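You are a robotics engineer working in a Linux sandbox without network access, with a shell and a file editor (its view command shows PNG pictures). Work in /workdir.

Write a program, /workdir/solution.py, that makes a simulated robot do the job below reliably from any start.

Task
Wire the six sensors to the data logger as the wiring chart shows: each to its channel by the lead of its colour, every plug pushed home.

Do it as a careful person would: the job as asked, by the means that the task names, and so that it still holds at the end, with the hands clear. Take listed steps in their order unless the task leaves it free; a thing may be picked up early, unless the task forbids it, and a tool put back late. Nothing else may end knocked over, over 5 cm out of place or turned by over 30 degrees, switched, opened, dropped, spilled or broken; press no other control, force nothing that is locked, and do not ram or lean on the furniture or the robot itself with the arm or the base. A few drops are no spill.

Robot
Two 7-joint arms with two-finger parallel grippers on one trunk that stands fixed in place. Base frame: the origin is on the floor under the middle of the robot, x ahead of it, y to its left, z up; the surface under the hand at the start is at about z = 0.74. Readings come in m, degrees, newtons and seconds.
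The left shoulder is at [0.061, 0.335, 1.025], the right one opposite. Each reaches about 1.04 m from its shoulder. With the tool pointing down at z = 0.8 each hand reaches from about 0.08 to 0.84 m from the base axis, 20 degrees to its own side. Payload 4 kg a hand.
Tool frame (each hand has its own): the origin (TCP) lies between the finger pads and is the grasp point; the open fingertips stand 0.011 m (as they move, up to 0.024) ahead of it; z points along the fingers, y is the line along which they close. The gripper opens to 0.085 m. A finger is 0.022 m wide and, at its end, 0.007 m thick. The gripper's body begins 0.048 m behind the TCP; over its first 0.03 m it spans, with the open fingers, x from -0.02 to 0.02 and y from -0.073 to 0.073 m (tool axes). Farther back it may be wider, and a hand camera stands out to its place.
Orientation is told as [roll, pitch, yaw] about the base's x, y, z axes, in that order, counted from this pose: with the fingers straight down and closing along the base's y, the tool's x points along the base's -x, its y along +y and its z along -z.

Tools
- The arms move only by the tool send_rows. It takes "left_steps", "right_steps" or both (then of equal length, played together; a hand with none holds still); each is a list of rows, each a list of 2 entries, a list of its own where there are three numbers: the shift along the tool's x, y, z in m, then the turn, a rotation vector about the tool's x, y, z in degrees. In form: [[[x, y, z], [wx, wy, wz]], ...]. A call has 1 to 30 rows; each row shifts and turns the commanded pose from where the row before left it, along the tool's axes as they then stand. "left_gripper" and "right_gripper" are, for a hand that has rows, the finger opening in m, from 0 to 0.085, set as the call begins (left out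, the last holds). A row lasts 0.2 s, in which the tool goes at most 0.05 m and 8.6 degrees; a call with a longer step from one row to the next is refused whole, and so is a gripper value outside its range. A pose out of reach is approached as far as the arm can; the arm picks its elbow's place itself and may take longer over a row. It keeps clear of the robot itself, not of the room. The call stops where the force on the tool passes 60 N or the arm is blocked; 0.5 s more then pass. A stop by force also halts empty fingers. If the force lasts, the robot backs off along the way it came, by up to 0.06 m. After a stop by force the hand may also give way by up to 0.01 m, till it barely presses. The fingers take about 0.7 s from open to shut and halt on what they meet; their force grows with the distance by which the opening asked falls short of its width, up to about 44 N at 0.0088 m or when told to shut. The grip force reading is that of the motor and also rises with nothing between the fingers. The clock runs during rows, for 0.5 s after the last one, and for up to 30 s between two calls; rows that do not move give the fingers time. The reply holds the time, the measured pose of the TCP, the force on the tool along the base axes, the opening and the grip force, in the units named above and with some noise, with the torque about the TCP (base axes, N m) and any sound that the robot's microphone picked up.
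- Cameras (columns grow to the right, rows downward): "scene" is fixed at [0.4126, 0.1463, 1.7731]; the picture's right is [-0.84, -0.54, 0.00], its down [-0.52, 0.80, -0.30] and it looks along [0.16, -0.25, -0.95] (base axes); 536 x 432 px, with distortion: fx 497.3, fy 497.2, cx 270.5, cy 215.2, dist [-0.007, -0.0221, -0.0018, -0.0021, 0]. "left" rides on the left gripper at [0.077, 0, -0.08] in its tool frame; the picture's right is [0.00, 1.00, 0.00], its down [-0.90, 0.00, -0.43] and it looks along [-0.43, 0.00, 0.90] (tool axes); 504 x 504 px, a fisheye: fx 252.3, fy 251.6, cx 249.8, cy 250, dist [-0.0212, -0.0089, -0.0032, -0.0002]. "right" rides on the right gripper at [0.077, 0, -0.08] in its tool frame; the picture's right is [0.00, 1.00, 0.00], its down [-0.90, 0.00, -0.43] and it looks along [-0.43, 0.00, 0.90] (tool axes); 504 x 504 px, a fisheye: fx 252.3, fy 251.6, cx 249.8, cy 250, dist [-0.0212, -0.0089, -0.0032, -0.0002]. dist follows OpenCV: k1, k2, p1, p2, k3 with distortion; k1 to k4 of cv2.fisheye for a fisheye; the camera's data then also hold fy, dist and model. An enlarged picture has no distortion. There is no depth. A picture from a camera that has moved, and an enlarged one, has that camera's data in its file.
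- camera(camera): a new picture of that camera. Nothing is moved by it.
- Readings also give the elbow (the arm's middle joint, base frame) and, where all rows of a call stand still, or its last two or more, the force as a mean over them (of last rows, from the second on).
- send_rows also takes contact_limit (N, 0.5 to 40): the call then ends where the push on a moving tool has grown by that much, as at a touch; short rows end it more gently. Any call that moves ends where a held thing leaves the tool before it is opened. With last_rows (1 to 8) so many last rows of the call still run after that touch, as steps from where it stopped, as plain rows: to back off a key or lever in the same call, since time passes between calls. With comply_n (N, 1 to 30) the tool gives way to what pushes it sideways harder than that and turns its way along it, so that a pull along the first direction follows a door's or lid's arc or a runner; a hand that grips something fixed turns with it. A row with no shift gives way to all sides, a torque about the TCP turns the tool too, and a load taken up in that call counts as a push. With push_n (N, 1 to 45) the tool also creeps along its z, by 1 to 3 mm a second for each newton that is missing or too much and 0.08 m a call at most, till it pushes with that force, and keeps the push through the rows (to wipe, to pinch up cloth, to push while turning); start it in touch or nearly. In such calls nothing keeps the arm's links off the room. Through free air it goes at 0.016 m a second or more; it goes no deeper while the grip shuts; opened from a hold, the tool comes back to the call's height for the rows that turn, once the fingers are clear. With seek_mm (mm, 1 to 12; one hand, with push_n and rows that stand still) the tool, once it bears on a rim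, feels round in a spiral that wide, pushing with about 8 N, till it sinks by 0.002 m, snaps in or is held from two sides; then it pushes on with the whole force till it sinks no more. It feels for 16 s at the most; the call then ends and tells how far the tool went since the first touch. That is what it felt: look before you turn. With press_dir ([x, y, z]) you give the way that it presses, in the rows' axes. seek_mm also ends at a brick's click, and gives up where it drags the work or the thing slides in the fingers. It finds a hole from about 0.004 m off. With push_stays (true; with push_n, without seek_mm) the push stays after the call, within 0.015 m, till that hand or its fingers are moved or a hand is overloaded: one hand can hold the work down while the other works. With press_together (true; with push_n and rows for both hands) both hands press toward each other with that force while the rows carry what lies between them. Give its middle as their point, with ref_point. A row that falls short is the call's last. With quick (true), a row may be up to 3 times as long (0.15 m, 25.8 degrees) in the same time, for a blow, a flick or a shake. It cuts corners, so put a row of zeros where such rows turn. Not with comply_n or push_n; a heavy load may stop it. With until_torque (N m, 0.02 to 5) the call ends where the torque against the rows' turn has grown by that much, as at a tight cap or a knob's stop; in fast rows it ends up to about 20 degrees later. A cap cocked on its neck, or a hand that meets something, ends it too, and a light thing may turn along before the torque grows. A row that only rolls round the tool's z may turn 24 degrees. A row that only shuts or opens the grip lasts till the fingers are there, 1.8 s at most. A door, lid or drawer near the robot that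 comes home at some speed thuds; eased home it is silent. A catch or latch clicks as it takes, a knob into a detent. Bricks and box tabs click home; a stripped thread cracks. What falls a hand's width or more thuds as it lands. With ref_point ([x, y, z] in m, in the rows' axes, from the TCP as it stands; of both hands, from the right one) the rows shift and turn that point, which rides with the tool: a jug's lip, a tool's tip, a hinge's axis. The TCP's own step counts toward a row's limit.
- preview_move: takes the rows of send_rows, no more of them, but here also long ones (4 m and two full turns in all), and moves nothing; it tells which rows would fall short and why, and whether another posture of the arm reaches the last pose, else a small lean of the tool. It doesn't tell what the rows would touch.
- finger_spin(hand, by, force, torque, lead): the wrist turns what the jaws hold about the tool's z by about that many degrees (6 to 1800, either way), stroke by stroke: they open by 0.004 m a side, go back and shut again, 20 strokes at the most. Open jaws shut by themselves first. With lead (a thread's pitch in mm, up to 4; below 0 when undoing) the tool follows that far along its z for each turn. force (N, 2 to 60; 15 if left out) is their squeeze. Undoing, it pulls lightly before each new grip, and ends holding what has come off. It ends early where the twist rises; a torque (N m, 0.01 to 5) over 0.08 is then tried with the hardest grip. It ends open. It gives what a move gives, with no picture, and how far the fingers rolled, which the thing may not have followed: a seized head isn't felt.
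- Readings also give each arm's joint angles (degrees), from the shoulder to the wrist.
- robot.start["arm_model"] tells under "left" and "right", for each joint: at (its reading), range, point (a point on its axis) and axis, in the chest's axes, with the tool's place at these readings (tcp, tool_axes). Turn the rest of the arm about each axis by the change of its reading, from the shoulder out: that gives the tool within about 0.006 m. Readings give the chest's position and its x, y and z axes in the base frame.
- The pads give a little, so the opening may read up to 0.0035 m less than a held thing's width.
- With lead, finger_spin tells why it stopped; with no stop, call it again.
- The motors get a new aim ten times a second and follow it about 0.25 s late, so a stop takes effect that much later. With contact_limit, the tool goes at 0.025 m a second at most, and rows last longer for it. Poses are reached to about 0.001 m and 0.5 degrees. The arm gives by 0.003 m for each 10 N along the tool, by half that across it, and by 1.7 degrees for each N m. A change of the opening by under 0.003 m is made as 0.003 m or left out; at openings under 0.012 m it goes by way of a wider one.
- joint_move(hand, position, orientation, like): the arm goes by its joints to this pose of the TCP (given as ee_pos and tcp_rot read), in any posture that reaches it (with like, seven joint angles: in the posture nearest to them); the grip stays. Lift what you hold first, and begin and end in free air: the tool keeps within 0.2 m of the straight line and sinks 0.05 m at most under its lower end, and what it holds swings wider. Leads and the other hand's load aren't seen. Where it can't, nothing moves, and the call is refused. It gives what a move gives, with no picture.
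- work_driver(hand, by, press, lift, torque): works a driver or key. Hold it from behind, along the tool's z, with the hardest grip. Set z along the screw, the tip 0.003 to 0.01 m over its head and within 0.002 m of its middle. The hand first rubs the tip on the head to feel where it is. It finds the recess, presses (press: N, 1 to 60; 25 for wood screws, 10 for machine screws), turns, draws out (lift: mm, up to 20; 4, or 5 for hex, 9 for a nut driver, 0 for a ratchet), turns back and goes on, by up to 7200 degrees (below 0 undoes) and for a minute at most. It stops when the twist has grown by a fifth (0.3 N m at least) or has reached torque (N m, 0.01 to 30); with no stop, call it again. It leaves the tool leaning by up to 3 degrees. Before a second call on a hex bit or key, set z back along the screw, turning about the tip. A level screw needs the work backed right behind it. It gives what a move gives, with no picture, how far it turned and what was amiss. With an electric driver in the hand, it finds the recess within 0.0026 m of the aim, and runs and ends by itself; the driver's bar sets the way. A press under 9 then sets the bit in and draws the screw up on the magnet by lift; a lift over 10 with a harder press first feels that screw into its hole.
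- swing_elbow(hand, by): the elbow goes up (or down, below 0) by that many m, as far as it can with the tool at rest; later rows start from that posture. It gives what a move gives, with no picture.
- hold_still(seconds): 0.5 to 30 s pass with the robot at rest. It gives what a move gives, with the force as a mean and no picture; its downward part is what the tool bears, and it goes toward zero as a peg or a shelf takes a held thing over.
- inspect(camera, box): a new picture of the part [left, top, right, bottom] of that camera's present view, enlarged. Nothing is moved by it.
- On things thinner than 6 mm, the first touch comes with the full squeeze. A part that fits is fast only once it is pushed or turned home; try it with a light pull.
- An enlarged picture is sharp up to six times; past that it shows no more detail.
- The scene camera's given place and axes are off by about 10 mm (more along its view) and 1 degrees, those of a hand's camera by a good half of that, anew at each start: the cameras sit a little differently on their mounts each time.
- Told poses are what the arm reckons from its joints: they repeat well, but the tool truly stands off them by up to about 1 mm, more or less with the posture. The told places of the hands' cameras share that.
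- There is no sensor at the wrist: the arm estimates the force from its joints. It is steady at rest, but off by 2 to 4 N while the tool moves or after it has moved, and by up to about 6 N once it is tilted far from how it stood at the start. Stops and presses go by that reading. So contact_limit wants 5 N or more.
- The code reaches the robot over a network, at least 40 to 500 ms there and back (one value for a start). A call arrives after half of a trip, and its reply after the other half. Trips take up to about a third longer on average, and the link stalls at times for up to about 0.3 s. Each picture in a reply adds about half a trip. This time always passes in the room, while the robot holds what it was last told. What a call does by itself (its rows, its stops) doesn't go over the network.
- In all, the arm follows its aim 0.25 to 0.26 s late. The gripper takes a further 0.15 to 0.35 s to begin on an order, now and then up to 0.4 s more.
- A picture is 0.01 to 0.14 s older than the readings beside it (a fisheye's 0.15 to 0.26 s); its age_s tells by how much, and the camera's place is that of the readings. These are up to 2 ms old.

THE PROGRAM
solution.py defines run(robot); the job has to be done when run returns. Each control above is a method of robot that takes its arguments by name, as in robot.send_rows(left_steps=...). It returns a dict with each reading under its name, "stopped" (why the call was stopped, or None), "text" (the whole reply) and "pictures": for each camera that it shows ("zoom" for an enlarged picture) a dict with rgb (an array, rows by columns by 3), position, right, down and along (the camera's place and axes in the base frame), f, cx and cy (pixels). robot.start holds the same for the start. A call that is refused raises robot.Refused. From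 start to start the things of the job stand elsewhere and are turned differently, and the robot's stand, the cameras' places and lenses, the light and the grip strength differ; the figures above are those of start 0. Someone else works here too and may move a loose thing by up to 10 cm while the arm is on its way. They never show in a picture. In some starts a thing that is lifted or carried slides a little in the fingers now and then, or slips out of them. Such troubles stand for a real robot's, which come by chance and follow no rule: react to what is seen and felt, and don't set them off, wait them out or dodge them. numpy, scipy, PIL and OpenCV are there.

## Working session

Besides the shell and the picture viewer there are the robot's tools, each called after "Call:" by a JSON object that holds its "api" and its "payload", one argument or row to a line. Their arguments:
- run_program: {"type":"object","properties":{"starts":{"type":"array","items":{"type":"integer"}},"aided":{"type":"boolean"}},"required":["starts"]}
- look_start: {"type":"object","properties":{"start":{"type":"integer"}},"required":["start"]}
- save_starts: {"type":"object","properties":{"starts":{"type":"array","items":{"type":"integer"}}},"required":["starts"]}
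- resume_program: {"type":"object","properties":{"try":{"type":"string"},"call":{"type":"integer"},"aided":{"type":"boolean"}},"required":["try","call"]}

Start 0 reads:
time_s: 0.0
left_ee_pos: [0.4413, 0.1283, 1.0855]
left_tcp_rot: [0.0, 0.0, 0.0]
left_force: [0.0, 0.0, 0.0]
left_wrist_torque: [0.0, 0.0, 0.0]
left_opening: 0.0853
left_grip_force: 0.0
left_joint angles: [6.7, 19.0, -30.4, 79.0, 9.5, 84.5, 143.3]
left_elbow: [0.1939, 0.3209, 1.424]
right_ee_pos: [0.3902, -0.244, 1.1129]
right_tcp_rot: [0.0, -0.1, 0.0]
right_force: [0.0, 0.0, 0.0]
right_wrist_torque: [0.0, 0.0, 0.0]
right_opening: 0.0853
right_grip_force: 0.0
right_joint angles: [-48.2, 21.8, -88.3, 88.9, 21.9, 90.3, 140.3]
right_elbow: [0.1518, -0.4501, 1.4181]
chest position: [-0.0001, 0.0, 1.0249]
chest axes: [[1.0, 0.0004, 0.0], [-0.0004, 1.0, 0.0], [0.0, 0.0, 1.0]]
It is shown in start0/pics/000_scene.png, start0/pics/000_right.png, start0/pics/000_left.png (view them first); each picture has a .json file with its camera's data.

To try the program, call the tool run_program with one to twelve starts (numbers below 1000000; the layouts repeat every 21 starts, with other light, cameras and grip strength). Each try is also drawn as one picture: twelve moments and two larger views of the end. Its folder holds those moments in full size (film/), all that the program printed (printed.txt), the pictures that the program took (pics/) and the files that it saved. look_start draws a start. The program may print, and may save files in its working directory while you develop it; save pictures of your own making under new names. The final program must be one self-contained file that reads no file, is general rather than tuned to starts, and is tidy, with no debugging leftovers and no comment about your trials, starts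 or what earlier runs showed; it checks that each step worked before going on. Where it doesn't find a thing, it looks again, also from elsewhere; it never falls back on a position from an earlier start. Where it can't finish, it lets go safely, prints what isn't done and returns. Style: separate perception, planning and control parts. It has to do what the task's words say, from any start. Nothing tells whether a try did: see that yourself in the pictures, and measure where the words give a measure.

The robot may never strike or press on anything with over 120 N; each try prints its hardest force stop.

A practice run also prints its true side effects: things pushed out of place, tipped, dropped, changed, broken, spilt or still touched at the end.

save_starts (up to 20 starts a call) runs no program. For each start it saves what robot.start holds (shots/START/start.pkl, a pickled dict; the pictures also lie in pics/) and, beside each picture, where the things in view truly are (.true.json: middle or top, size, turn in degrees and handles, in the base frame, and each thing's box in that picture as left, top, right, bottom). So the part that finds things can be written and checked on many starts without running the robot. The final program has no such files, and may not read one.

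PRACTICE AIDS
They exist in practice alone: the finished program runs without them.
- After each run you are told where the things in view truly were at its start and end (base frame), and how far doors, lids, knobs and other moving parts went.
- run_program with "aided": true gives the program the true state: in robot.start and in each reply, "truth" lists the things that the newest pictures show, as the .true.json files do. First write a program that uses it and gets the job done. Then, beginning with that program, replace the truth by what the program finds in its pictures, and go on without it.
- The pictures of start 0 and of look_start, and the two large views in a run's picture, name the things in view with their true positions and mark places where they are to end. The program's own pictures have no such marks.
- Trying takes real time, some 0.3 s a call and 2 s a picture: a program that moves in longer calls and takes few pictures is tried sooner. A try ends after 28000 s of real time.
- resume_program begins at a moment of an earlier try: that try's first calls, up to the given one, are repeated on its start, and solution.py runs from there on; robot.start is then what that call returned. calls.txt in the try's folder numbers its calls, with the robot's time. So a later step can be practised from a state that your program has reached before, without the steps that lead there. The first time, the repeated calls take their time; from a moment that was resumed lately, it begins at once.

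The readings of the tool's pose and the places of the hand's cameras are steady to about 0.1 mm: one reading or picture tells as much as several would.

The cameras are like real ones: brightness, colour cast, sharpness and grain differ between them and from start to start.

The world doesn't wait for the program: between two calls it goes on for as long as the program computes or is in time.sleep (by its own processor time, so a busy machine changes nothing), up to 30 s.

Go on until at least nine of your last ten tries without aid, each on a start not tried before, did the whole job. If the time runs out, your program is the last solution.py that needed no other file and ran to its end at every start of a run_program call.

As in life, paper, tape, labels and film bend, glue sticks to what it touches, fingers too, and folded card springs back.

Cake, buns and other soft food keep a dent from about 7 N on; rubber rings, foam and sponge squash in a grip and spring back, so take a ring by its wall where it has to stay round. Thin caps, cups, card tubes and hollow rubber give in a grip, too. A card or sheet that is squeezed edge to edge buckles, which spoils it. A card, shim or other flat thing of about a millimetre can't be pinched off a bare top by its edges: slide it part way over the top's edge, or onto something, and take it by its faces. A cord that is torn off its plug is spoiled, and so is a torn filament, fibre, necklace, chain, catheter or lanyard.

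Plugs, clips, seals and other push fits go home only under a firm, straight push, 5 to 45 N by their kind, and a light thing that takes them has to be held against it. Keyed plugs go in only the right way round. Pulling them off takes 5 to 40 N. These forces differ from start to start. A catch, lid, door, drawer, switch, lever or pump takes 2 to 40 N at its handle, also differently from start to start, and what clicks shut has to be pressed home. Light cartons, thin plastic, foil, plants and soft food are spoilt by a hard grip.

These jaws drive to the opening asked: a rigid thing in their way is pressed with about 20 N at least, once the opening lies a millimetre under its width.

```bash
cd /workdir; ls -laR . | head -50; cat start0/pics/*.json; nproc; free -g; python3 -V
```

```text
.:
total 16
drwxr-xr-x  4 agent agent 4096 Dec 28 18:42 .
drwxr-xr-x 22 root  root  4096 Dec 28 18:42 ..
drwxr-xr-x  2 agent agent 4096 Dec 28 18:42 pics
drwxr-xr-x  3 agent agent 4096 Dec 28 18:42 start0

./pics:
total 8
drwxr-xr-x 2 agent agent 4096 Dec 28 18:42 .
drwxr-xr-x 4 agent agent 4096 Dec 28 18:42 ..

./start0:
total 12
drwxr-xr-x 3 agent agent 4096 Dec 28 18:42 .
drwxr-xr-x 4 agent agent 4096 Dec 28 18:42 ..
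drwxr-xr-x 2 agent agent 4096 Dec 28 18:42 pics

./start0/pics:
total 1020
drwxr-xr-x 2 agent agent   4096 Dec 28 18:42 .
drwxr-xr-x 3 agent agent   4096 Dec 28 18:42 ..
-rw-r--r-- 1 agent agent    273 Jan  1  1970 000_left.json
-rw-r--r-- 1 agent agent 371264 Jan  1  1970 000_left.png
-rw-r--r-- 1 agent agent    275 Jan  1  1970 000_right.json
-rw-r--r-- 1 agent agent 329493 Jan  1  1970 000_right.png
-rw-r--r-- 1 agent agent    278 Jan  1  1970 000_scene.json
-rw-r--r-- 1 agent agent 319265 Jan  1  1970 000_scene.png
{"position": [0.3645, 0.1282, 1.1656], "right": [-0.001, 1.0, -0.0004], "down": [0.9022, 0.001, 0.4315], "along": [0.4315, 0.0001, -0.9022], "f": 252.3, "cx": 249.8, "cy": 250.0, "fy": 251.6, "dist": [-0.0212, -0.0089, -0.0032, -0.0002], "model": "fisheye", "age_s": 0.173}{"position": [0.3131, -0.2439, 1.1919], "right": [-0.0006, 1.0, 0.0006], "down": [0.9015, 0.0002, 0.4329], "along": [0.4329, 0.0009, -0.9015], "f": 252.3, "cx": 249.8, "cy": 250.0, "fy": 251.6, "dist": [-0.0212, -0.0089, -0.0032, -0.0002], "model": "fisheye", "age_s": 0.225}{"position": [0.4126, 0.1463, 1.7731], "right": [-0.8394, -0.5435, 0.0], "down": [-0.5181, 0.8002, -0.302], "along": [0.1641, -0.2535, -0.9533], "f": 497.3, "cx": 270.5, "cy": 215.2, "fy": 497.2, "dist": [-0.007, -0.0221, -0.0018, -0.0021, 0], "model": "radial", "age_s": 0.046}2
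               total        used        free      shared  buff/cache   available
Mem:               3           0           3           0           0           3
Swap:              0           0           0
Python 3.13.15
```

View /workdir/start0/pics/000_scene.png

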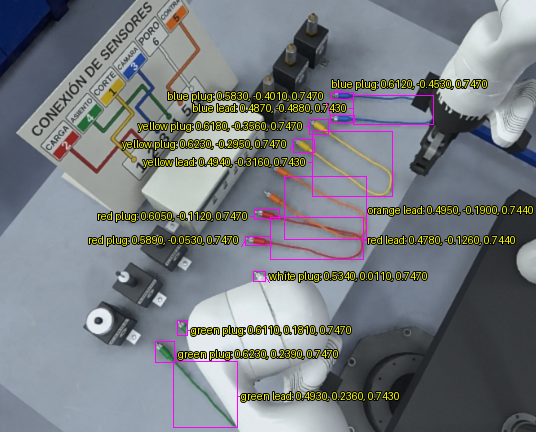

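View /workdir/start0/pics/000_right.png

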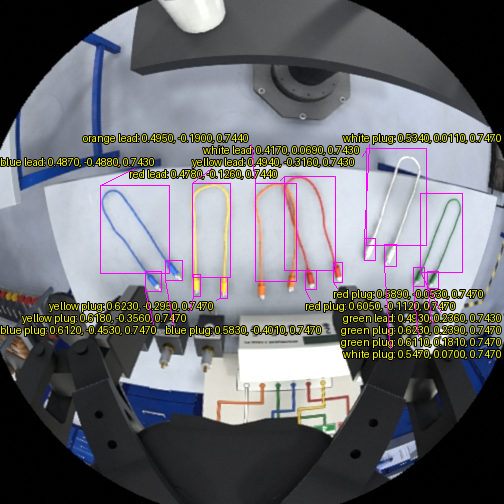

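View /workdir/start0/pics/000_left.png

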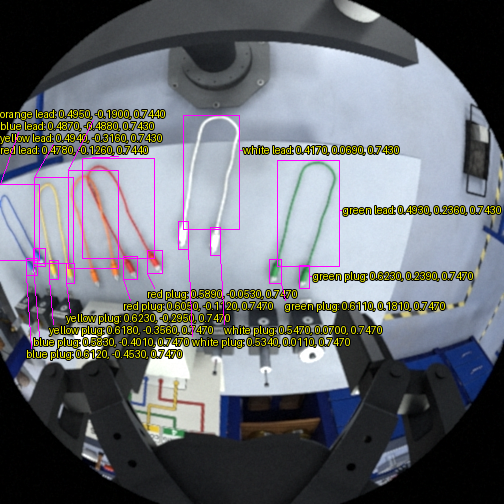

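Call:
{"api": "save_starts", "payload": {
  "starts": [0,1,2,3,4,5,6,7,8,9,10,11,12,13,14,15,16,17,18,19]
}}

```text
shots/0: start.pkl, pics/000_scene.true.json, pics/000_right.true.json, pics/000_left.true.json
shots/1: start.pkl, pics/000_scene.true.json, pics/000_right.true.json, pics/000_left.true.json
shots/2: start.pkl, pics/000_scene.true.json, pics/000_right.true.json, pics/000_left.true.json
shots/3: start.pkl, pics/000_scene.true.json, pics/000_right.true.json, pics/000_left.true.json
shots/4: start.pkl, pics/000_scene.true.json, pics/000_right.true.json, pics/000_left.true.json
shots/5: start.pkl, pics/000_scene.true.json, pics/000_right.true.json, pics/000_left.true.json
shots/6: start.pkl, pics/000_scene.true.json, pics/000_right.true.json, pics/000_left.true.json
shots/7: start.pkl, pics/000_scene.true.json, pics/000_right.true.json, pics/000_left.true.json
shots/8: start.pkl, pics/000_scene.true.json, pics/000_right.true.json, pics/000_left.true.json
shots/9: start.pkl, pics/000_scene.true.json, pics/000_right.true.json, pics/000_left.true.json
shots/10: start.pkl, pics/000_scene.true.json, pics/000_right.true.json, pics/000_left.true.json
shots/11: start.pkl, pics/000_scene.true.json, pics/000_right.true.json, pics/000_left.true.json
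shots/12: start.pkl, pics/000_scene.true.json, pics/000_right.true.json, pics/000_left.true.json
shots/13: start.pkl, pics/000_scene.true.json, pics/000_right.true.json, pics/000_left.true.json
shots/14: start.pkl, pics/000_scene.true.json, pics/000_right.true.json, pics/000_left.true.json
shots/15: start.pkl, pics/000_scene.true.json, pics/000_right.true.json, pics/000_left.true.json
shots/16: start.pkl, pics/000_scene.true.json, pics/000_right.true.json, pics/000_left.true.json
shots/17: start.pkl, pics/000_scene.true.json, pics/000_right.true.json, pics/000_left.true.json
shots/18: start.pkl, pics/000_scene.true.json, pics/000_right.true.json, pics/000_left.true.json
shots/19: start.pkl, pics/000_scene.true.json, pics/000_right.true.json, pics/000_left.true.json
```

Call:
{"api": "look_start", "payload": {
  "start": 1
}}

```text
time_s: 0.0
left_ee_pos: [0.4333, 0.1524, 1.1347]
left_tcp_rot: [0.0, -0.2, -0.2]
left_force: [0.0, 0.0, 0.0]
left_wrist_torque: [0.0, 0.0, 0.0]
left_opening: 0.0851
left_grip_force: 0.0
left_joint angles: [4.6, 15.7, -29.2, 73.8, 7.7, 92.2, 147.5]
left_elbow: [0.171, 0.3267, 1.4308]
right_ee_pos: [0.4295, -0.1659, 1.1252]
right_tcp_rot: [0.1, 0.0, 0.0]
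right_force: [0.0, 0.0, 0.0]
right_wrist_torque: [0.0, 0.0, 0.0]
right_opening: 0.0851
right_grip_force: 0.0
right_joint angles: [-4.9, 16.1, -39.8, 76.9, 10.1, 90.5, 146.3]
right_elbow: [0.171, -0.3461, 1.4299]
chest position: [-0.0, -0.0, 1.0248]
chest axes: [[1.0, 0.0, 0.0], [0.0, 1.0, 0.0], [0.0, 0.0, 1.0]]
pictures: runs/002_start1/pics/000_scene.png, runs/002_start1/pics/000_right.png, runs/002_start1/pics/000_left.png
```

```bash
cd /workdir; ls -R shots/0 runs; cat shots/0/pics/000_scene.true.json; echo; python3 -c "
import pickle
s=pickle.load(open('shots/0/start.pkl','rb'))
for k,v in s.items():
    if k=='pictures':
        for c,p in v.items(): print(c,{a:(b if a!='rgb' else b.shape) for a,b in p.items()})
    else: print(k,repr(v))
"; pip list 2>/dev/null
```

```text
runs:
002_start1

runs/002_start1:
pics

runs/002_start1/pics:
000_left.json
000_left.png
000_right.json
000_right.png
000_scene.json
000_scene.png

shots/0:
pics
start.pkl

shots/0/pics:
000_left.json
000_left.png
000_left.true.json
000_right.json
000_right.png
000_right.true.json
000_scene.json
000_scene.png
000_scene.true.json
{"time_s": 0.0, "things": [{"name": "red lead", "centre": [0.478, -0.126, 0.744], "corners": [[0.394, -0.142, 0.743], [0.408, -0.176, 0.746], [0.581, -0.12, 0.747], [0.566, -0.063, 0.747]], "top_z": 0.747, "box": [270, 217, 363, 259]}, {"name": "red plug", "centre": [0.589, -0.053, 0.747], "size": [0.014, 0.014, 0.054], "yaw": -68.0, "tilt": 90, "foot_top_z": [0.739, 0.755], "box": [245, 236, 270, 245]}, {"name": "red plug", "centre": [0.605, -0.112, 0.747], "size": [0.014, 0.014, 0.054], "yaw": -73.0, "tilt": 90, "foot_top_z": [0.738, 0.755], "box": [254, 209, 279, 219]}, {"name": "green lead", "centre": [0.493, 0.236, 0.743], "corners": [[0.411, 0.229, 0.742], [0.586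, 0.186, 0.747], [0.599, 0.244, 0.747], [0.42, 0.277, 0.742]], "top_z": 0.747, "box": [173, 361, 237, 427]}, {"name": "green plug", "centre": [0.623, 0.239, 0.747], "size": [0.014, 0.014, 0.054], "yaw": -102.0, "tilt": 90, "foot_top_z": [0.74, 0.754], "box": [155, 341, 174, 362]}, {"name": "green plug", "centre": [0.611, 0.181, 0.747], "size": [0.014, 0.014, 0.054], "yaw": -102.0, "tilt": 90, "foot_top_z": [0.74, 0.754], "box": [177, 320, 187, 335]}, {"name": "yellow lead", "centre": [0.494, -0.316, 0.743], "corners": [[0.418, -0.337, 0.742], [0.593, -0.354, 0.747], [0.598, -0.294, 0.747], [0.413, -0.289, 0.742]], "top_z": 0.747, "box": [312, 131, 392, 196]}, {"name": "yellow plug", "centre": [0.623, -0.295, 0.747], "size": [0.014, 0.014, 0.054], "yaw": -94.0, "tilt": 90, "foot_top_z": [0.74, 0.754], "box": [293, 139, 314, 152]}, {"name": "yellow plug", "centre": [0.618, -0.356, 0.747], "size": [0.014, 0.014, 0.054], "yaw": -94.0, "tilt": 90, "foot_top_z": [0.74, 0.754], "box": [309, 119, 328, 134]}, {"name": "blue lead", "centre": [0.487, -0.488, 0.743], "corners": [[0.405, -0.511, 0.742], [0.426, -0.546, 0.742], [0.591, -0.465, 0.747], [0.562, -0.413, 0.747]], "top_z": 0.747, "box": [353, 95, 433, 124]}, {"name": "blue plug", "centre": [0.583, -0.401, 0.747], "size": [0.014, 0.014, 0.054], "yaw": -61.0, "tilt": 90, "foot_top_z": [0.74, 0.754], "box": [330, 115, 354, 122]}, {"name": "blue plug", "centre": [0.612, -0.453, 0.747], "size": [0.014, 0.014, 0.054], "yaw": -61.0, "tilt": 90, "foot_top_z": [0.74, 0.754], "box": [331, 92, 353, 99]}, {"name": "white lead", "centre": [0.417, 0.069, 0.743], "corners": [[0.335, 0.063, 0.741], [0.51, 0.017, 0.747], [0.523, 0.075, 0.747], [0.345, 0.111, 0.741]], "top_z": 0.747}, {"name": "white plug", "centre": [0.547, 0.07, 0.747], "size":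 [0.014, 0.014, 0.054], "yaw": -103.0, "tilt": 90, "foot_top_z": [0.74, 0.754]}, {"name": "white plug", "centre": [0.534, 0.011, 0.747], "size": [0.014, 0.014, 0.054], "yaw": -103.0, "tilt": 90, "foot_top_z": [0.74, 0.754], "box": [253, 271, 265, 281]}, {"name": "orange lead", "centre": [0.495, -0.19, 0.744], "corners": [[0.413, -0.174, 0.742], [0.425, -0.223, 0.742], [0.606, -0.217, 0.747], [0.586, -0.152, 0.747]], "top_z": 0.747, "box": [284, 176, 366, 239]}]}
stopped None
text 'time_s: 0.0\nleft_ee_pos: [0.4413, 0.1283, 1.0855]\nleft_tcp_rot: [0.0, 0.0, 0.0]\nleft_force: [0.0, 0.0, 0.0]\nleft_wrist_torque: [0.0, 0.0, 0.0]\nleft_opening: 0.0853\nleft_grip_force: 0.0\nleft_joint angles: [6.7, 19.0, -30.4, 79.0, 9.5, 84.5, 143.3]\nleft_elbow: [0.1939, 0.3209, 1.424]\nright_ee_pos: [0.3902, -0.244, 1.1129]\nright_tcp_rot: [0.0, -0.1, 0.0]\nright_force: [0.0, 0.0, 0.0]\nright_wrist_torque: [0.0, 0.0, 0.0]\nright_opening: 0.0853\nright_grip_force: 0.0\nright_joint angles: [-48.2, 21.8, -88.3, 88.9, 21.9, 90.3, 140.3]\nright_elbow: [0.1518, -0.4501, 1.4181]\nchest position: [-0.0001, 0.0, 1.0249]\nchest axes: [[1.0, 0.0004, 0.0], [-0.0004, 1.0, 0.0], [0.0, 0.0, 1.0]]'
time_s 0.0
left_ee_pos [0.4413, 0.1283, 1.0855]
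left_tcp_rot [0.0, 0.0, 0.0]
left_force [0.0, 0.0, 0.0]
left_wrist_torque [0.0, 0.0, 0.0]
left_opening 0.0853
left_grip_force 0.0
left_joint angles [6.7, 19.0, -30.4, 79.0, 9.5, 84.5, 143.3]
left_elbow [0.1939, 0.3209, 1.424]
right_ee_pos [0.3902, -0.244, 1.1129]
right_tcp_rot [0.0, -0.1, 0.0]
right_force [0.0, 0.0, 0.0]
right_wrist_torque [0.0, 0.0, 0.0]
right_opening 0.0853
right_grip_force 0.0
right_joint angles [-48.2, 21.8, -88.3, 88.9, 21.9, 90.3, 140.3]
right_elbow [0.1518, -0.4501, 1.4181]
chest position [-0.0001, 0.0, 1.0249]
chest axes [[1.0, 0.0004, 0.0], [-0.0004, 1.0, 0.0], [0.0, 0.0, 1.0]]
scene {'position': array([0.4126, 0.1463, 1.7731]), 'right': array([-0.8394, -0.5435,  0.    ]), 'down': array([-0.5181,  0.8002, -0.302 ]), 'along': array([ 0.1641, -0.2535, -0.9533]), 'f': 497.3, 'cx': 270.5, 'cy': 215.2, 'fy': 497.2, 'dist': array([-0.007 , -0.0221, -0.0018, -0.0021,  0.    ]), 'model': 'radial', 'age_s': 0.046, 'rgb': (432, 536, 3)}
right {'position': array([ 0.3131, -0.2439,  1.1919]), 'right': array([-6.e-04,  1.e+00,  6.e-04]), 'down': array([9.015e-01, 2.000e-04, 4.329e-01]), 'along': array([ 4.329e-01,  9.000e-04, -9.015e-01]), 'f': 252.3, 'cx': 249.8, 'cy': 250.0, 'fy': 251.6, 'dist': array([-0.0212, -0.0089, -0.0032, -0.0002]), 'model': 'fisheye', 'age_s': 0.225, 'rgb': (504, 504, 3)}
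left {'position': array([0.3645, 0.1282, 1.1656]), 'right': array([-1.e-03,  1.e+00, -4.e-04]), 'down': array([0.9022, 0.001 , 0.4315]), 'along': array([ 4.315e-01,  1.000e-04, -9.022e-01]), 'f': 252.3, 'cx': 249.8, 'cy': 250.0, 'fy': 251.6, 'dist': array([-0.0212, -0.0089, -0.0032, -0.0002]), 'model': 'fisheye', 'age_s': 0.173, 'rgb': (504, 504, 3)}
arm_model {'left': {'at': [6.74, 19.02, -30.37, 78.95, 9.53, 84.51, 143.34], 'range': [[-175.0, 175.0], [-126.0, 126.0], [-175.0, 175.0], [2.0, 145.0], [-175.0, 175.0], [-117.0, 117.0], [-175.0, 175.0]], 'point': [[0.06, 0.33, -0.1284], [0.0606, 0.3353, 0.0], [0.1295, 0.3336, 0.1989], [0.1939, 0.3205, 0.3988], [0.3567, 0.1915, 0.3801], [0.4412, 0.1285, 0.3701], [0.4412, 0.1282, 0.2026]], 'axis': [[0.0, 0.0, -1.0], [0.1174, 0.9931, 0.0], [0.3236, -0.0382, 0.9454], [0.5759, 0.8007, -0.1648], [0.7988, -0.5941, -0.0948], [0.5968, 0.8024, 0.0], [0.0008, -0.0006, -1.0]], 'slides': [False, False, False, False, False, False, False], 'tcp': [0.4413, 0.1281, 0.0606], 'tool_axes': [[-1.0, -0.0004, -0.0008], [-0.0004, 1.0, -0.0006], [0.0008, -0.0006, -1.0]]}, 'right': {'at': [-48.25, 21.84, -88.27, 88.87, 21.86, 90.3, 140.27], 'range': [[-175.0, 175.0], [-126.0, 126.0], [-175.0, 175.0], [2.0, 145.0], [-175.0, 175.0], [-117.0, 117.0], [-175.0, 175.0]], 'point': [[0.06, -0.33, -0.1284], [0.056, -0.3336, 0.0], [0.1033, -0.3962, 0.1953], [0.1517, -0.4501, 0.3929], [0.3082, -0.3123, 0.3968], [0.3895, -0.2445, 0.3975], [0.3897, -0.2442, 0.2301]], 'axis': [[0.0, 0.0, 1.0], [0.746, 0.6659, 0.0], [-0.2477, 0.2775, -0.9282], [-0.5953, 0.7123, 0.3718], [-0.7691, -0.6391, -0.0071], [-0.6391, 0.7692, -0.0006], [-0.0018, -0.0007, 1.0]], 'slides': [False, False, False, False, False, False, False], 'tcp': [0.39, -0.2441, 0.088], 'tool_axes': [[-1.0, 0.0001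, -0.0018], [0.0001, 1.0, 0.0007], [0.0018, 0.0007, -1.0]]}}
```

```bash
cd /workdir; mkdir -p tmp; python3 -c "
import cv2,numpy as np
for b in range(0,20,6):
    ims=[cv2.imread(f'shots/{i}/pics/000_scene.png') for i in range(b,min(b+6,20))]
    while len(ims)<6: ims.append(np.zeros_like(ims[0]))
    cv2.imwrite(f'tmp/m{b}.png',np.vstack([np.hstack(ims[:3]),np.hstack(ims[3:])]))
print([cv2.imread(f'shots/{i}/pics/000_scene.png').shape for i in range(20)])
"
```

```text
[(432, 536, 3), (432, 536, 3), (432, 536, 3), (432, 536, 3), (432, 536, 3), (432, 536, 3), (432, 536, 3), (432, 536, 3), (432, 536, 3), (432, 536, 3), (432, 536, 3), (432, 536, 3), (432, 536, 3), (432, 536, 3), (432, 536, 3), (432, 536, 3), (432, 536, 3), (432, 536, 3), (432, 536, 3), (432, 536, 3)]
```

View /workdir/tmp/m0.png

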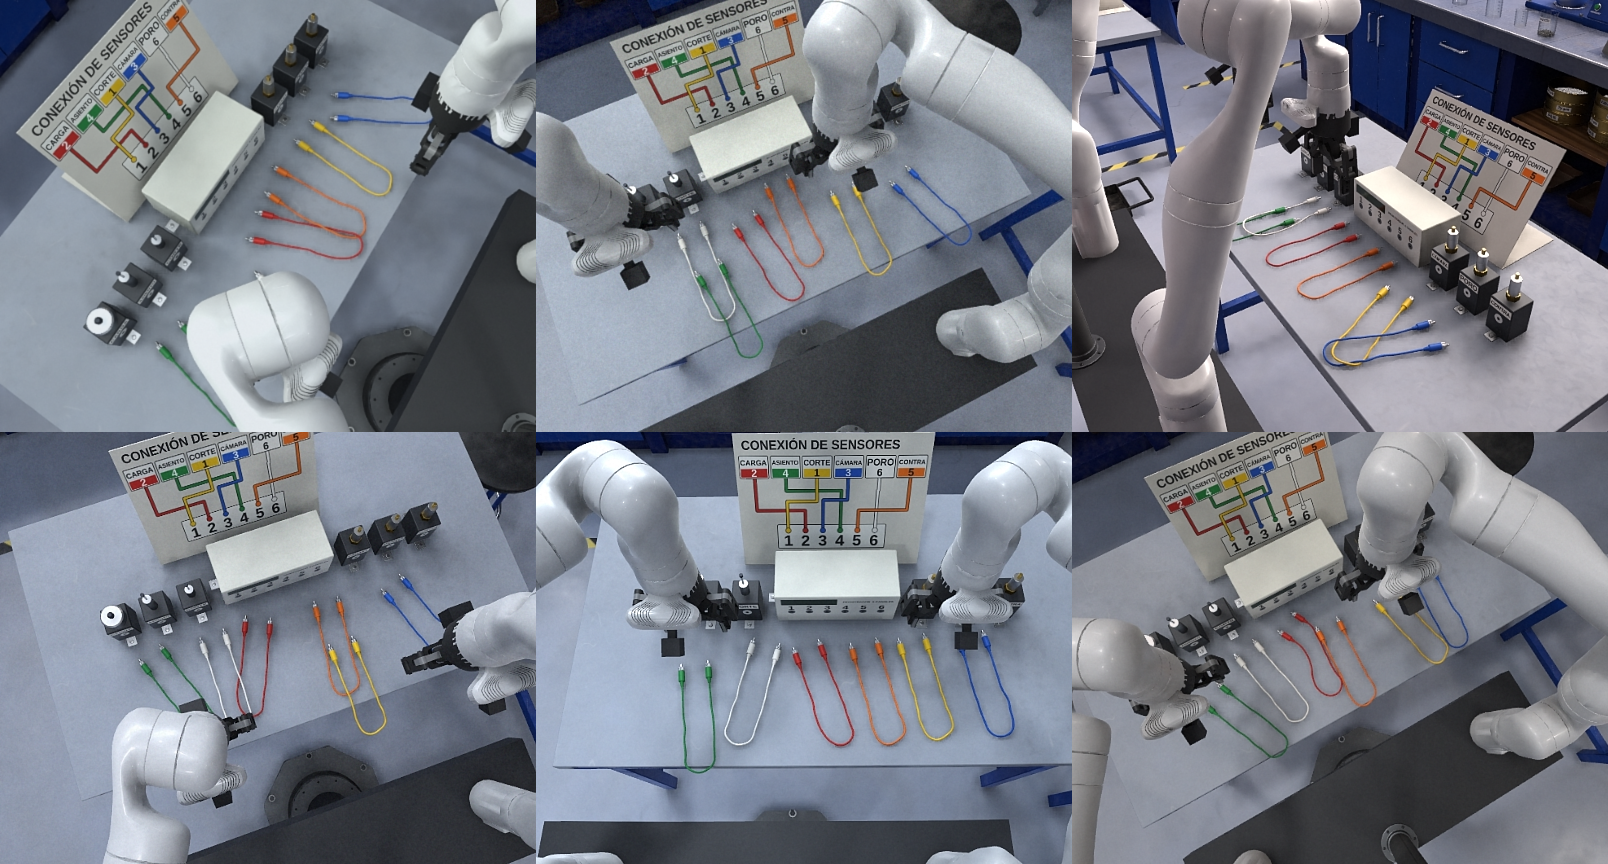

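View /workdir/tmp/m6.png

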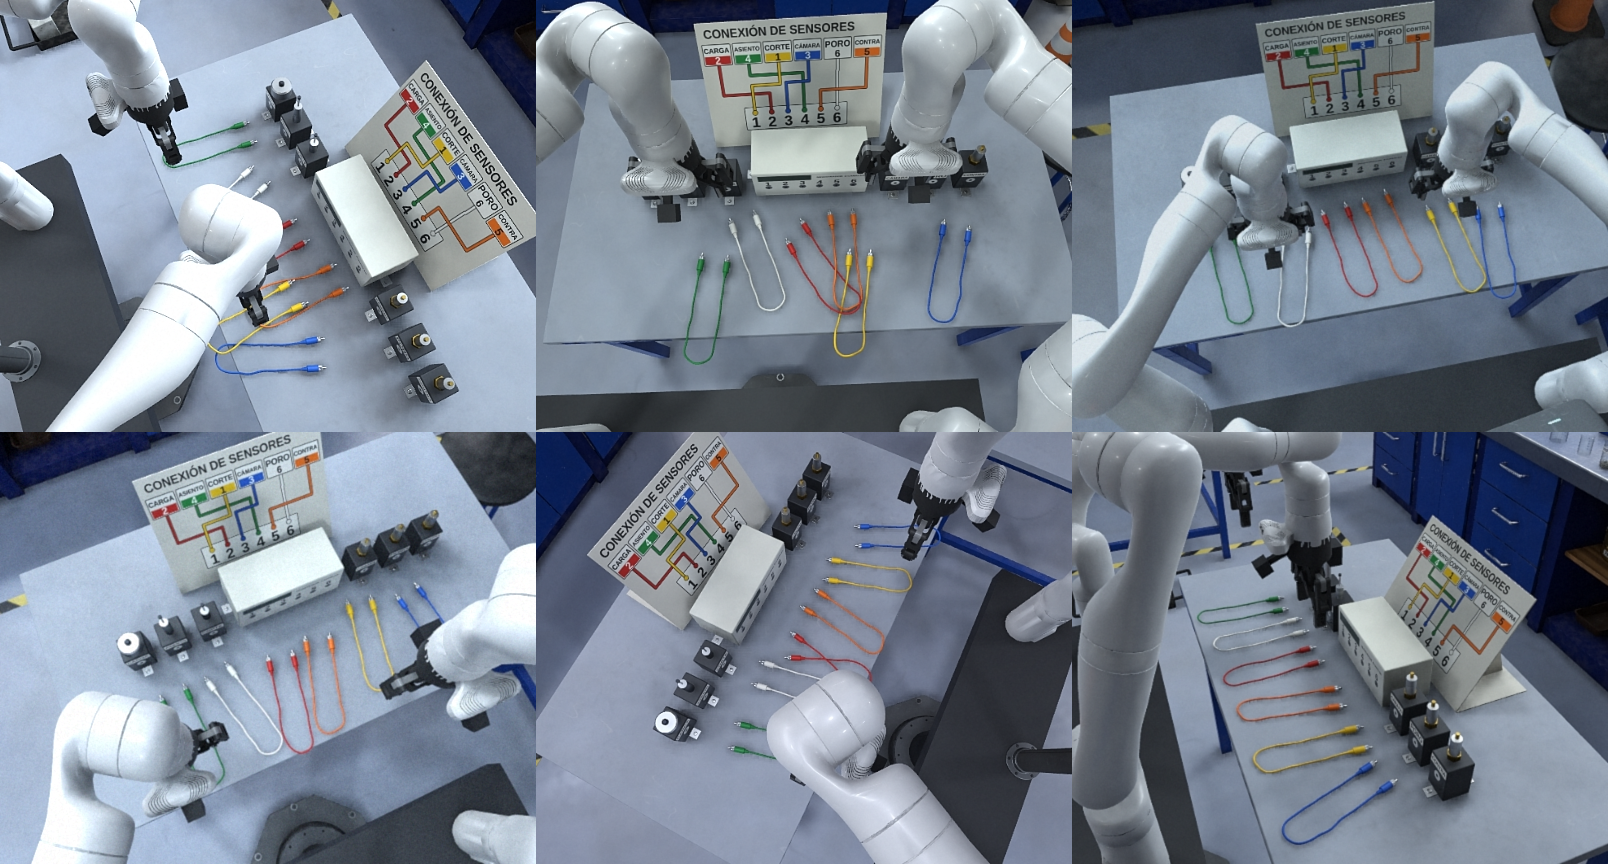

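View /workdir/tmp/m12.png

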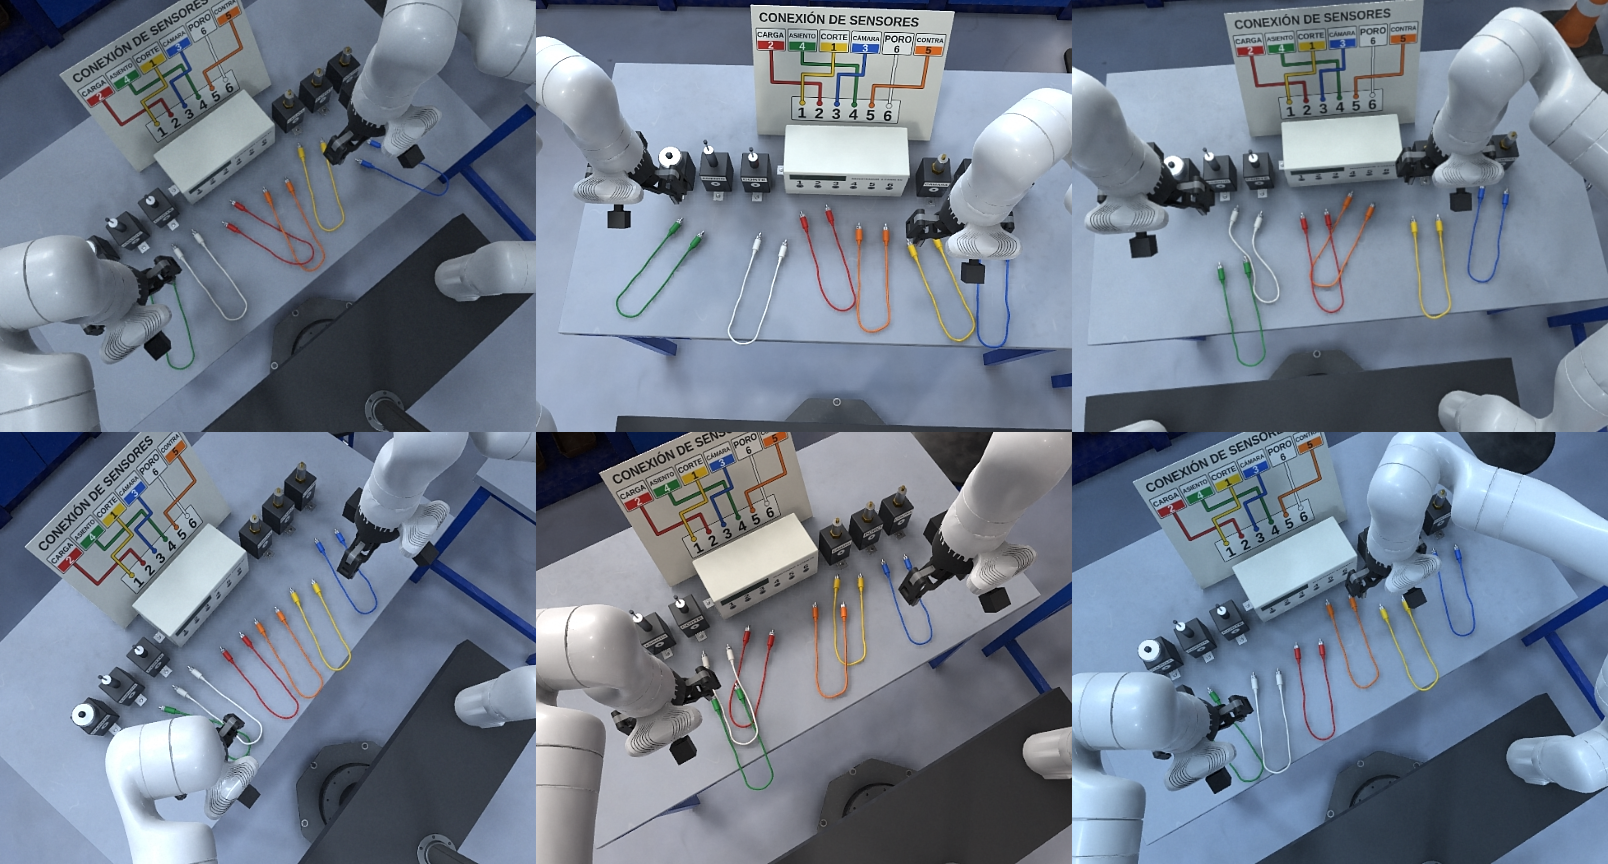

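```bash
cd /workdir; python3 -c "
import json,collections
names=collections.Counter()
for i in range(20):
    for c in ['scene','left','right']:
        t=json.load(open(f'shots/{i}/pics/000_{c}.true.json'))
        for th in t['things']: names[th['name']]+=1
print(names)
for i in range(20):
    seen={}
    for c in ['scene','left','right']:
        t=json.load(open(f'shots/{i}/pics/000_{c}.true.json'))
        for th in t['things']:
            if 'plug' in th['name']: seen[(th['name'],tuple(th['centre']))]=th
    print(i,len(seen))
    for k in sorted(seen): print('   ',k,seen[k]['yaw'],seen[k]['tilt'],end='')
    print()
"

```

```text
Counter({'red plug': 120, 'green plug': 120, 'yellow plug': 120, 'blue plug': 120, 'white plug': 120, 'red lead': 60, 'green lead': 60, 'yellow lead': 60, 'blue lead': 60, 'white lead': 60, 'orange lead': 60})
0 10
    ('blue plug', (0.583, -0.401, 0.747)) -61.0 90    ('blue plug', (0.612, -0.453, 0.747)) -61.0 90    ('green plug', (0.611, 0.181, 0.747)) -102.0 90    ('green plug', (0.623, 0.239, 0.747)) -102.0 90    ('red plug', (0.589, -0.053, 0.747)) -68.0 90    ('red plug', (0.605, -0.112, 0.747)) -73.0 90    ('white plug', (0.534, 0.011, 0.747)) -103.0 90    ('white plug', (0.547, 0.07, 0.747)) -103.0 90    ('yellow plug', (0.618, -0.356, 0.747)) -94.0 90    ('yellow plug', (0.623, -0.295, 0.747)) -94.0 90
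1 10
    ('blue plug', (0.428, -0.369, 0.747)) -71.0 90    ('blue plug', (0.448, -0.425, 0.747)) -71.0 90    ('green plug', (0.418, 0.166, 0.747)) -79.0 90    ('green plug', (0.423, 0.108, 0.747)) -87.0 90    ('red plug', (0.49, 0.041, 0.747)) -80.0 90    ('red plug', (0.5, -0.018, 0.747)) -80.0 90    ('white plug', (0.522, 0.176, 0.747)) -91.0 90    ('white plug', (0.53, 0.115, 0.747)) -91.0 90    ('yellow plug', (0.465, -0.272, 0.747)) -91.0 90    ('yellow plug', (0.466, -0.212, 0.747)) -91.0 90
2 10
    ('blue plug', (0.53, -0.374, 0.747)) -110.0 90    ('blue plug', (0.547, -0.315, 0.747)) -102.0 90    ('green plug', (0.494, 0.155, 0.747)) -96.0 90    ('green plug', (0.5, 0.215, 0.747)) -96.0 90    ('red plug', (0.589, 0.01, 0.747)) -93.0 90    ('red plug', (0.593, 0.07, 0.747)) -93.0 90    ('white plug', (0.59, 0.15, 0.747)) -92.0 90    ('white plug', (0.592, 0.21, 0.747)) -92.0 90    ('yellow plug', (0.536, -0.189, 0.747)) -69.0 90    ('yellow plug', (0.559, -0.245, 0.747)) -68.0 90
3 10
    ('blue plug', (0.593, -0.281, 0.747)) -70.0 90    ('blue plug', (0.614, -0.338, 0.747)) -70.0 90    ('green plug', (0.62, 0.336, 0.747)) -70.0 90    ('green plug', (0.64, 0.28, 0.747)) -70.0 90    ('red plug', (0.615, 0.022, 0.747)) -114.0 90    ('red plug', (0.64, 0.077, 0.747)) -113.0 90    ('white plug', (0.622, 0.189, 0.747)) -89.0 90    ('white plug', (0.625, 0.13, 0.747)) -91.0 90    ('yellow plug', (0.504, -0.162, 0.747)) -89.0 90    ('yellow plug', (0.504, -0.101, 0.747)) -90.0 90
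4 10
    ('blue plug', (0.536, -0.411, 0.747)) -80.0 90    ('blue plug', (0.547, -0.47, 0.747)) -79.0 90    ('green plug', (0.469, 0.215, 0.747)) -82.0 90    ('green plug', (0.478, 0.156, 0.747)) -82.0 90    ('red plug', (0.509, -0.04, 0.747)) -71.0 90    ('red plug', (0.528, -0.097, 0.747)) -71.0 90    ('white plug', (0.519, 0.005, 0.747)) -104.0 90    ('white plug', (0.533, 0.063, 0.747)) -104.0 90    ('yellow plug', (0.529, -0.276, 0.747)) -79.0 90    ('yellow plug', (0.541, -0.335, 0.747)) -79.0 90
5 10
    ('blue plug', (0.491, -0.433, 0.747)) -93.0 90    ('blue plug', (0.494, -0.373, 0.747)) -93.0 90    ('green plug', (0.452, 0.255, 0.747)) -66.0 90    ('green plug', (0.476, 0.201, 0.747)) -66.0 90    ('red plug', (0.524, 0.001, 0.747)) -62.0 90    ('red plug', (0.552, -0.052, 0.747)) -62.0 90    ('white plug', (0.521, 0.134, 0.747)) -78.0 90    ('white plug', (0.533, 0.076, 0.747)) -78.0 90    ('yellow plug', (0.474, -0.253, 0.747)) -77.0 90    ('yellow plug', (0.487, -0.312, 0.747)) -77.0 90
6 10
    ('blue plug', (0.525, -0.28, 0.747)) -112.0 90    ('blue plug', (0.548, -0.225, 0.747)) -105.0 90    ('green plug', (0.612, 0.288, 0.747)) -95.0 90    ('green plug', (0.617, 0.348, 0.747)) -95.0 90    ('red plug', (0.613, 0.047, 0.747)) -85.0 90    ('red plug', (0.619, -0.013, 0.747)) -85.0 90    ('white plug', (0.577, 0.215, 0.747)) -69.0 90    ('white plug', (0.598, 0.159, 0.747)) -69.0 90    ('yellow plug', (0.544, -0.088, 0.747)) -84.0 90    ('yellow plug', (0.55, -0.145, 0.747)) -90.0 90
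7 10
    ('blue plug', (0.479, -0.495, 0.747)) -108.0 90    ('blue plug', (0.498, -0.437, 0.747)) -108.0 90    ('green plug', (0.428, 0.071, 0.747)) -97.0 90    ('green plug', (0.435, 0.131, 0.747)) -97.0 90    ('red plug', (0.466, -0.077, 0.747)) -65.0 90    ('red plug', (0.515, -0.113, 0.747)) -61.0 90    ('white plug', (0.521, 0.059, 0.747)) -71.0 90    ('white plug', (0.54, 0.002, 0.747)) -71.0 90    ('yellow plug', (0.428, -0.258, 0.747)) -100.0 90    ('yellow plug', (0.432, -0.21, 0.747)) -99.0 89
8 10
    ('blue plug', (0.503, -0.329, 0.747)) -95.0 90    ('blue plug', (0.508, -0.269, 0.747)) -95.0 90    ('green plug', (0.553, 0.394, 0.747)) -82.0 90    ('green plug', (0.561, 0.335, 0.747)) -82.0 90    ('red plug', (0.561, 0.105, 0.747)) -80.0 90    ('red plug', (0.571, 0.046, 0.747)) -80.0 90    ('white plug', (0.52, 0.154, 0.747)) -102.0 90    ('white plug', (0.532, 0.212, 0.747)) -102.0 90    ('yellow plug', (0.526, -0.153, 0.747)) -80.0 90    ('yellow plug', (0.536, -0.213, 0.747)) -80.0 90
9 10
    ('blue plug', (0.601, -0.441, 0.747)) -82.0 90    ('blue plug', (0.609, -0.5, 0.747)) -82.0 90    ('green plug', (0.6, 0.192, 0.747)) -87.0 90    ('green plug', (0.603, 0.132, 0.747)) -87.0 90    ('red plug', (0.575, -0.132, 0.747)) -102.0 90    ('red plug', (0.588, -0.073, 0.747)) -102.0 90    ('white plug', (0.6, 0.075, 0.747)) -76.0 90    ('white plug', (0.614, 0.017, 0.747)) -76.0 90    ('yellow plug', (0.627, -0.372, 0.747)) -103.0 90    ('yellow plug', (0.64, -0.313, 0.747)) -103.0 90
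10 10
    ('blue plug', (0.533, -0.353, 0.747)) -63.0 90    ('blue plug', (0.561, -0.406, 0.747)) -63.0 90    ('green plug', (0.579, 0.286, 0.747)) -76.0 90    ('green plug', (0.594, 0.228, 0.747)) -76.0 90    ('red plug', (0.561, 0.02, 0.747)) 114.0 90    ('red plug', (0.578, -0.033, 0.747)) 79.0 90    ('white plug', (0.604, 0.125, 0.747)) -80.0 90    ('white plug', (0.614, 0.065, 0.747)) -80.0 90    ('yellow plug', (0.568, -0.218, 0.747)) -72.0 90    ('yellow plug', (0.587, -0.275, 0.747)) -72.0 90
11 10
    ('blue plug', (0.503, -0.265, 0.747)) -73.0 90    ('blue plug', (0.521, -0.322, 0.747)) -73.0 90    ('green plug', (0.5, 0.33, 0.747)) -95.0 90    ('green plug', (0.505, 0.39, 0.747)) -95.0 90    ('red plug', (0.513, 0.141, 0.747)) -89.0 90    ('red plug', (0.514, 0.081, 0.747)) -89.0 90    ('white plug', (0.518, 0.212, 0.747)) -91.0 90    ('white plug', (0.519, 0.272, 0.747)) -91.0 90    ('yellow plug', (0.509, -0.216, 0.747)) -95.0 90    ('yellow plug', (0.515, -0.156, 0.747)) -95.0 90
12 10
    ('blue plug', (0.415, -0.355, 0.747)) -64.0 90    ('blue plug', (0.441, -0.408, 0.747)) -64.0 90    ('green plug', (0.496, 0.196, 0.747)) -110.0 90    ('green plug', (0.517, 0.252, 0.747)) -110.0 90    ('red plug', (0.498, 0.012, 0.747)) -70.0 90    ('red plug', (0.53, -0.035, 0.747)) -71.0 90    ('white plug', (0.528, 0.091, 0.747)) -91.0 90    ('white plug', (0.529, 0.151, 0.747)) -91.0 90    ('yellow plug', (0.515, -0.302, 0.747)) -116.0 90    ('yellow plug', (0.541, -0.248, 0.747)) -116.0 90
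13 10
    ('blue plug', (0.529, -0.345, 0.747)) -98.0 90    ('blue plug', (0.537, -0.285, 0.747)) -98.0 90    ('green plug', (0.531, 0.347, 0.747)) -122.0 90    ('green plug', (0.563, 0.398, 0.747)) -122.0 90    ('red plug', (0.584, 0.109, 0.747)) -73.0 90    ('red plug', (0.602, 0.052, 0.747)) -73.0 90    ('white plug', (0.514, 0.153, 0.747)) -104.0 90    ('white plug', (0.528, 0.212, 0.747)) -104.0 90    ('yellow plug', (0.525, -0.133, 0.747)) -69.0 90    ('yellow plug', (0.546, -0.189, 0.747)) -69.0 90
14 10
    ('blue plug', (0.53, -0.519, 0.747)) -109.0 90    ('blue plug', (0.55, -0.462, 0.747)) -109.0 90    ('green plug', (0.406, 0.17, 0.747)) -81.0 90    ('green plug', (0.416, 0.111, 0.747)) -81.0 90    ('red plug', (0.51, -0.026, 0.747)) -82.0 90    ('red plug', (0.515, -0.084, 0.747)) -85.0 90    ('white plug', (0.522, 0.081, 0.747)) -110.0 90    ('white plug', (0.542, 0.137, 0.747)) -110.0 90    ('yellow plug', (0.477, -0.347, 0.747)) -91.0 90    ('yellow plug', (0.479, -0.286, 0.747)) -91.0 90
15 10
    ('blue plug', (0.578, -0.484, 0.747)) -114.0 90    ('blue plug', (0.603, -0.429, 0.747)) -114.0 90    ('green plug', (0.613, 0.19, 0.747)) -66.0 90    ('green plug', (0.624, 0.135, 0.747)) -65.0 90    ('red plug', (0.591, -0.113, 0.747)) -102.0 90    ('red plug', (0.603, -0.054, 0.747)) -102.0 90    ('white plug', (0.631, 0.084, 0.747)) -85.0 90    ('white plug', (0.633, 0.027, 0.747)) -90.0 90    ('yellow plug', (0.54, -0.332, 0.747)) -117.0 90    ('yellow plug', (0.567, -0.279, 0.747)) -117.0 90
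16 10
    ('blue plug', (0.612, -0.328, 0.747)) -105.0 90    ('blue plug', (0.627, -0.27, 0.747)) -105.0 90    ('green plug', (0.521, 0.201, 0.747)) -95.0 89    ('green plug', (0.526, 0.261, 0.747)) -95.0 90    ('red plug', (0.602, 0.076, 0.747)) -130.0 90    ('red plug', (0.64, 0.122, 0.747)) -130.0 90    ('white plug', (0.617, 0.178, 0.747)) -103.0 90    ('white plug', (0.631, 0.237, 0.747)) -103.0 90    ('yellow plug', (0.625, -0.194, 0.747)) -119.0 90    ('yellow plug', (0.653, -0.14, 0.747)) -127.0 90
17 10
    ('blue plug', (0.574, -0.47, 0.747)) -110.0 90    ('blue plug', (0.594, -0.414, 0.747)) -110.0 90    ('green plug', (0.54, 0.298, 0.747)) -81.0 90    ('green plug', (0.549, 0.239, 0.747)) -81.0 90    ('red plug', (0.525, -0.041, 0.747)) -110.0 90    ('red plug', (0.546, 0.015, 0.747)) -110.0 90    ('white plug', (0.51, 0.084, 0.747)) -110.0 90    ('white plug', (0.531, 0.14, 0.747)) -110.0 90    ('yellow plug', (0.52, -0.28, 0.747)) -98.0 90    ('yellow plug', (0.529, -0.221, 0.747)) -98.0 90
18 10
    ('blue plug', (0.573, -0.335, 0.747)) -75.0 90    ('blue plug', (0.589, -0.393, 0.747)) -75.0 90    ('green plug', (0.612, 0.224, 0.747)) -95.0 90    ('green plug', (0.617, 0.284, 0.747)) -95.0 90    ('red plug', (0.608, 0.0, 0.747)) -115.0 90    ('red plug', (0.633, 0.055, 0.747)) -115.0 90    ('white plug', (0.536, 0.15, 0.747)) -75.0 90    ('white plug', (0.552, 0.092, 0.747)) -75.0 90    ('yellow plug', (0.577, -0.169, 0.747)) -89.0 90    ('yellow plug', (0.578, -0.23, 0.747)) -89.0 90
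19 10
    ('blue plug', (0.504, -0.255, 0.747)) -89.0 90    ('blue plug', (0.505, -0.315, 0.747)) -89.0 90    ('green plug', (0.505, 0.322, 0.747)) -114.0 90    ('green plug', (0.529, 0.377, 0.747)) -114.0 90    ('red plug', (0.519, 0.048, 0.747)) -118.0 90    ('red plug', (0.548, 0.1, 0.747)) -116.0 90    ('white plug', (0.509, 0.167, 0.747)) -92.0 90    ('white plug', (0.516, 0.23, 0.747)) -89.0 90    ('yellow plug', (0.548, -0.214, 0.747)) -105.0 90    ('yellow plug', (0.557, -0.157, 0.747)) -110.0 90
```

View /workdir/runs/002_start1/pics/000_scene.png

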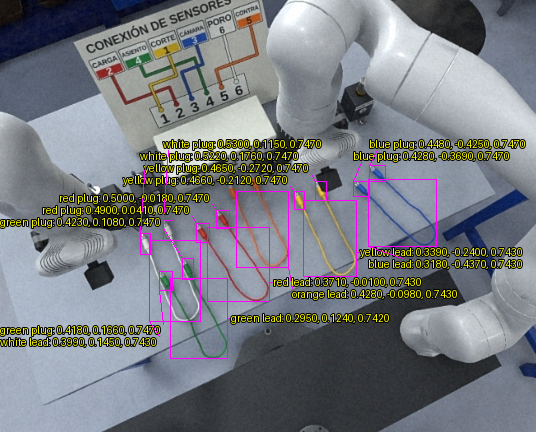

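```bash
cd /workdir; mkdir -p dev; cat > dev/base.py <<'EOF'
import numpy as np, cv2, time, pickle, os
from scipy.spatial.transform import Rotation as Rot
R0 = np.diag([-1.0, 1.0, -1.0])
def rpy2R(rpy): return Rot.from_euler('xyz', rpy, degrees=True).as_matrix() @ R0
def R2rpy(R): return Rot.from_matrix(R @ R0).as_euler('xyz', degrees=True)
class Bot:
    def __init__(s, robot):
        s.r = robot; s.last = robot.start; s.n = 0
    def pose(s, h):
        return np.array(s.last[h+'_ee_pos']), rpy2R(s.last[h+'_tcp_rot'])
    def rows(s, h, p, R, step=0.04, ang=7.0, n=None):
        p0, Ra = s.pose(h)
        rv = Rot.from_matrix(Ra.T @ R).as_rotvec()
        if n is None:
            n = int(max(1, np.ceil(np.linalg.norm(p-p0)/step), np.ceil(np.degrees(np.linalg.norm(rv))/ang)))
        out = []
        for i in range(n):
            Ri = Ra @ Rot.from_rotvec(rv*i/n).as_matrix()
            out.append([(Ri.T @ (p-p0)/n).tolist(), np.degrees(rv/n).tolist()])
        return out
    def move(s, h, p, rpy, grip=None, step=0.04, tail=0, **kw):
        R = rpy2R(rpy) if np.ndim(rpy) == 1 else rpy
        rows = s.rows(h, np.array(p, float), R, step) + [[[0,0,0],[0,0,0]]]*tail
        for i in range(0, len(rows), 30):
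            a = {h+'_steps': rows[i:i+30]}
            if grip is not None: a[h+'_gripper'] = grip
            t=time.time()
            s.last = s.r.send_rows(**a, **kw)
            l=s.last
            print('move', h, np.round(p,4), '->', l[h+'_ee_pos'], l[h+'_tcp_rot'], 'F', l[h+'_force'], 'op', l[h+'_opening'], l[h+'_grip_force'], l['stopped'], list(l.get('pictures',{})), 't', l['time_s'], round(time.time()-t,1))
        return s.last
    def save(s, pic, name):
        pickle.dump(pic, open(name+'.pkl','wb'))
        cv2.imwrite(name+'.png', pic['rgb'][:,:,::-1])
    def cam(s, c, name):
        r = s.r.camera(camera=c); s.save(r['pictures'][c], name); return r['pictures'][c]
    def zoom(s, c, box, name):
        r = s.r.inspect(camera=c, box=[int(b) for b in box]); s.save(r['pictures']['zoom'], name); return r['pictures']['zoom']
EOF
cat dev/base.py > solution.py; cat >> solution.py <<'EOF'
def run(robot):
    print(os.getcwd(), os.listdir('.'), os.path.exists('/workdir/dev/base.py'))
    b = Bot(robot)
    r=b.move('left', [0.45,0.35,1.05],[0,0,0])
    print(r['text'])
    b.move('right', [0.52,-0.13,0.92],[0,-25,0])
    b.cam('right','a')
    z=b.zoom('right',[150,200,350,400],'a_z')
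    print({k:(v if k!='rgb' else v.shape) for k,v in z.items()})
    b.move('right', [0.60,-0.13,0.85],[0,-35,0])
    b.cam('right','b')
    z=b.zoom('right',[100,150,400,400],'b_z')
    print({k:(v if k!='rgb' else v.shape) for k,v in z.items()})
    b.move('right', [0.60,-0.38,0.85],[0,-35,0])
    b.cam('right','c')
    z=b.zoom('right',[100,150,400,400],'c_z')
    b.move('left', [0.60,0.15,0.85],[0,-35,0])
    b.cam('left','d')
    z=b.zoom('left',[100,150,400,400],'d_z')
    b.move('left', [0.61,0.21,0.83],[0,0,0])
    b.cam('left','e')
    z=b.zoom('left',[150,150,350,350],'e_z')
    r=robot.camera(camera='scene'); print(r['text'], r.keys())
    r=robot.inspect(camera='scene',box=[100,100,300,300]); print(r['text'], r.keys())
EOF
```

```text
(no output)
```

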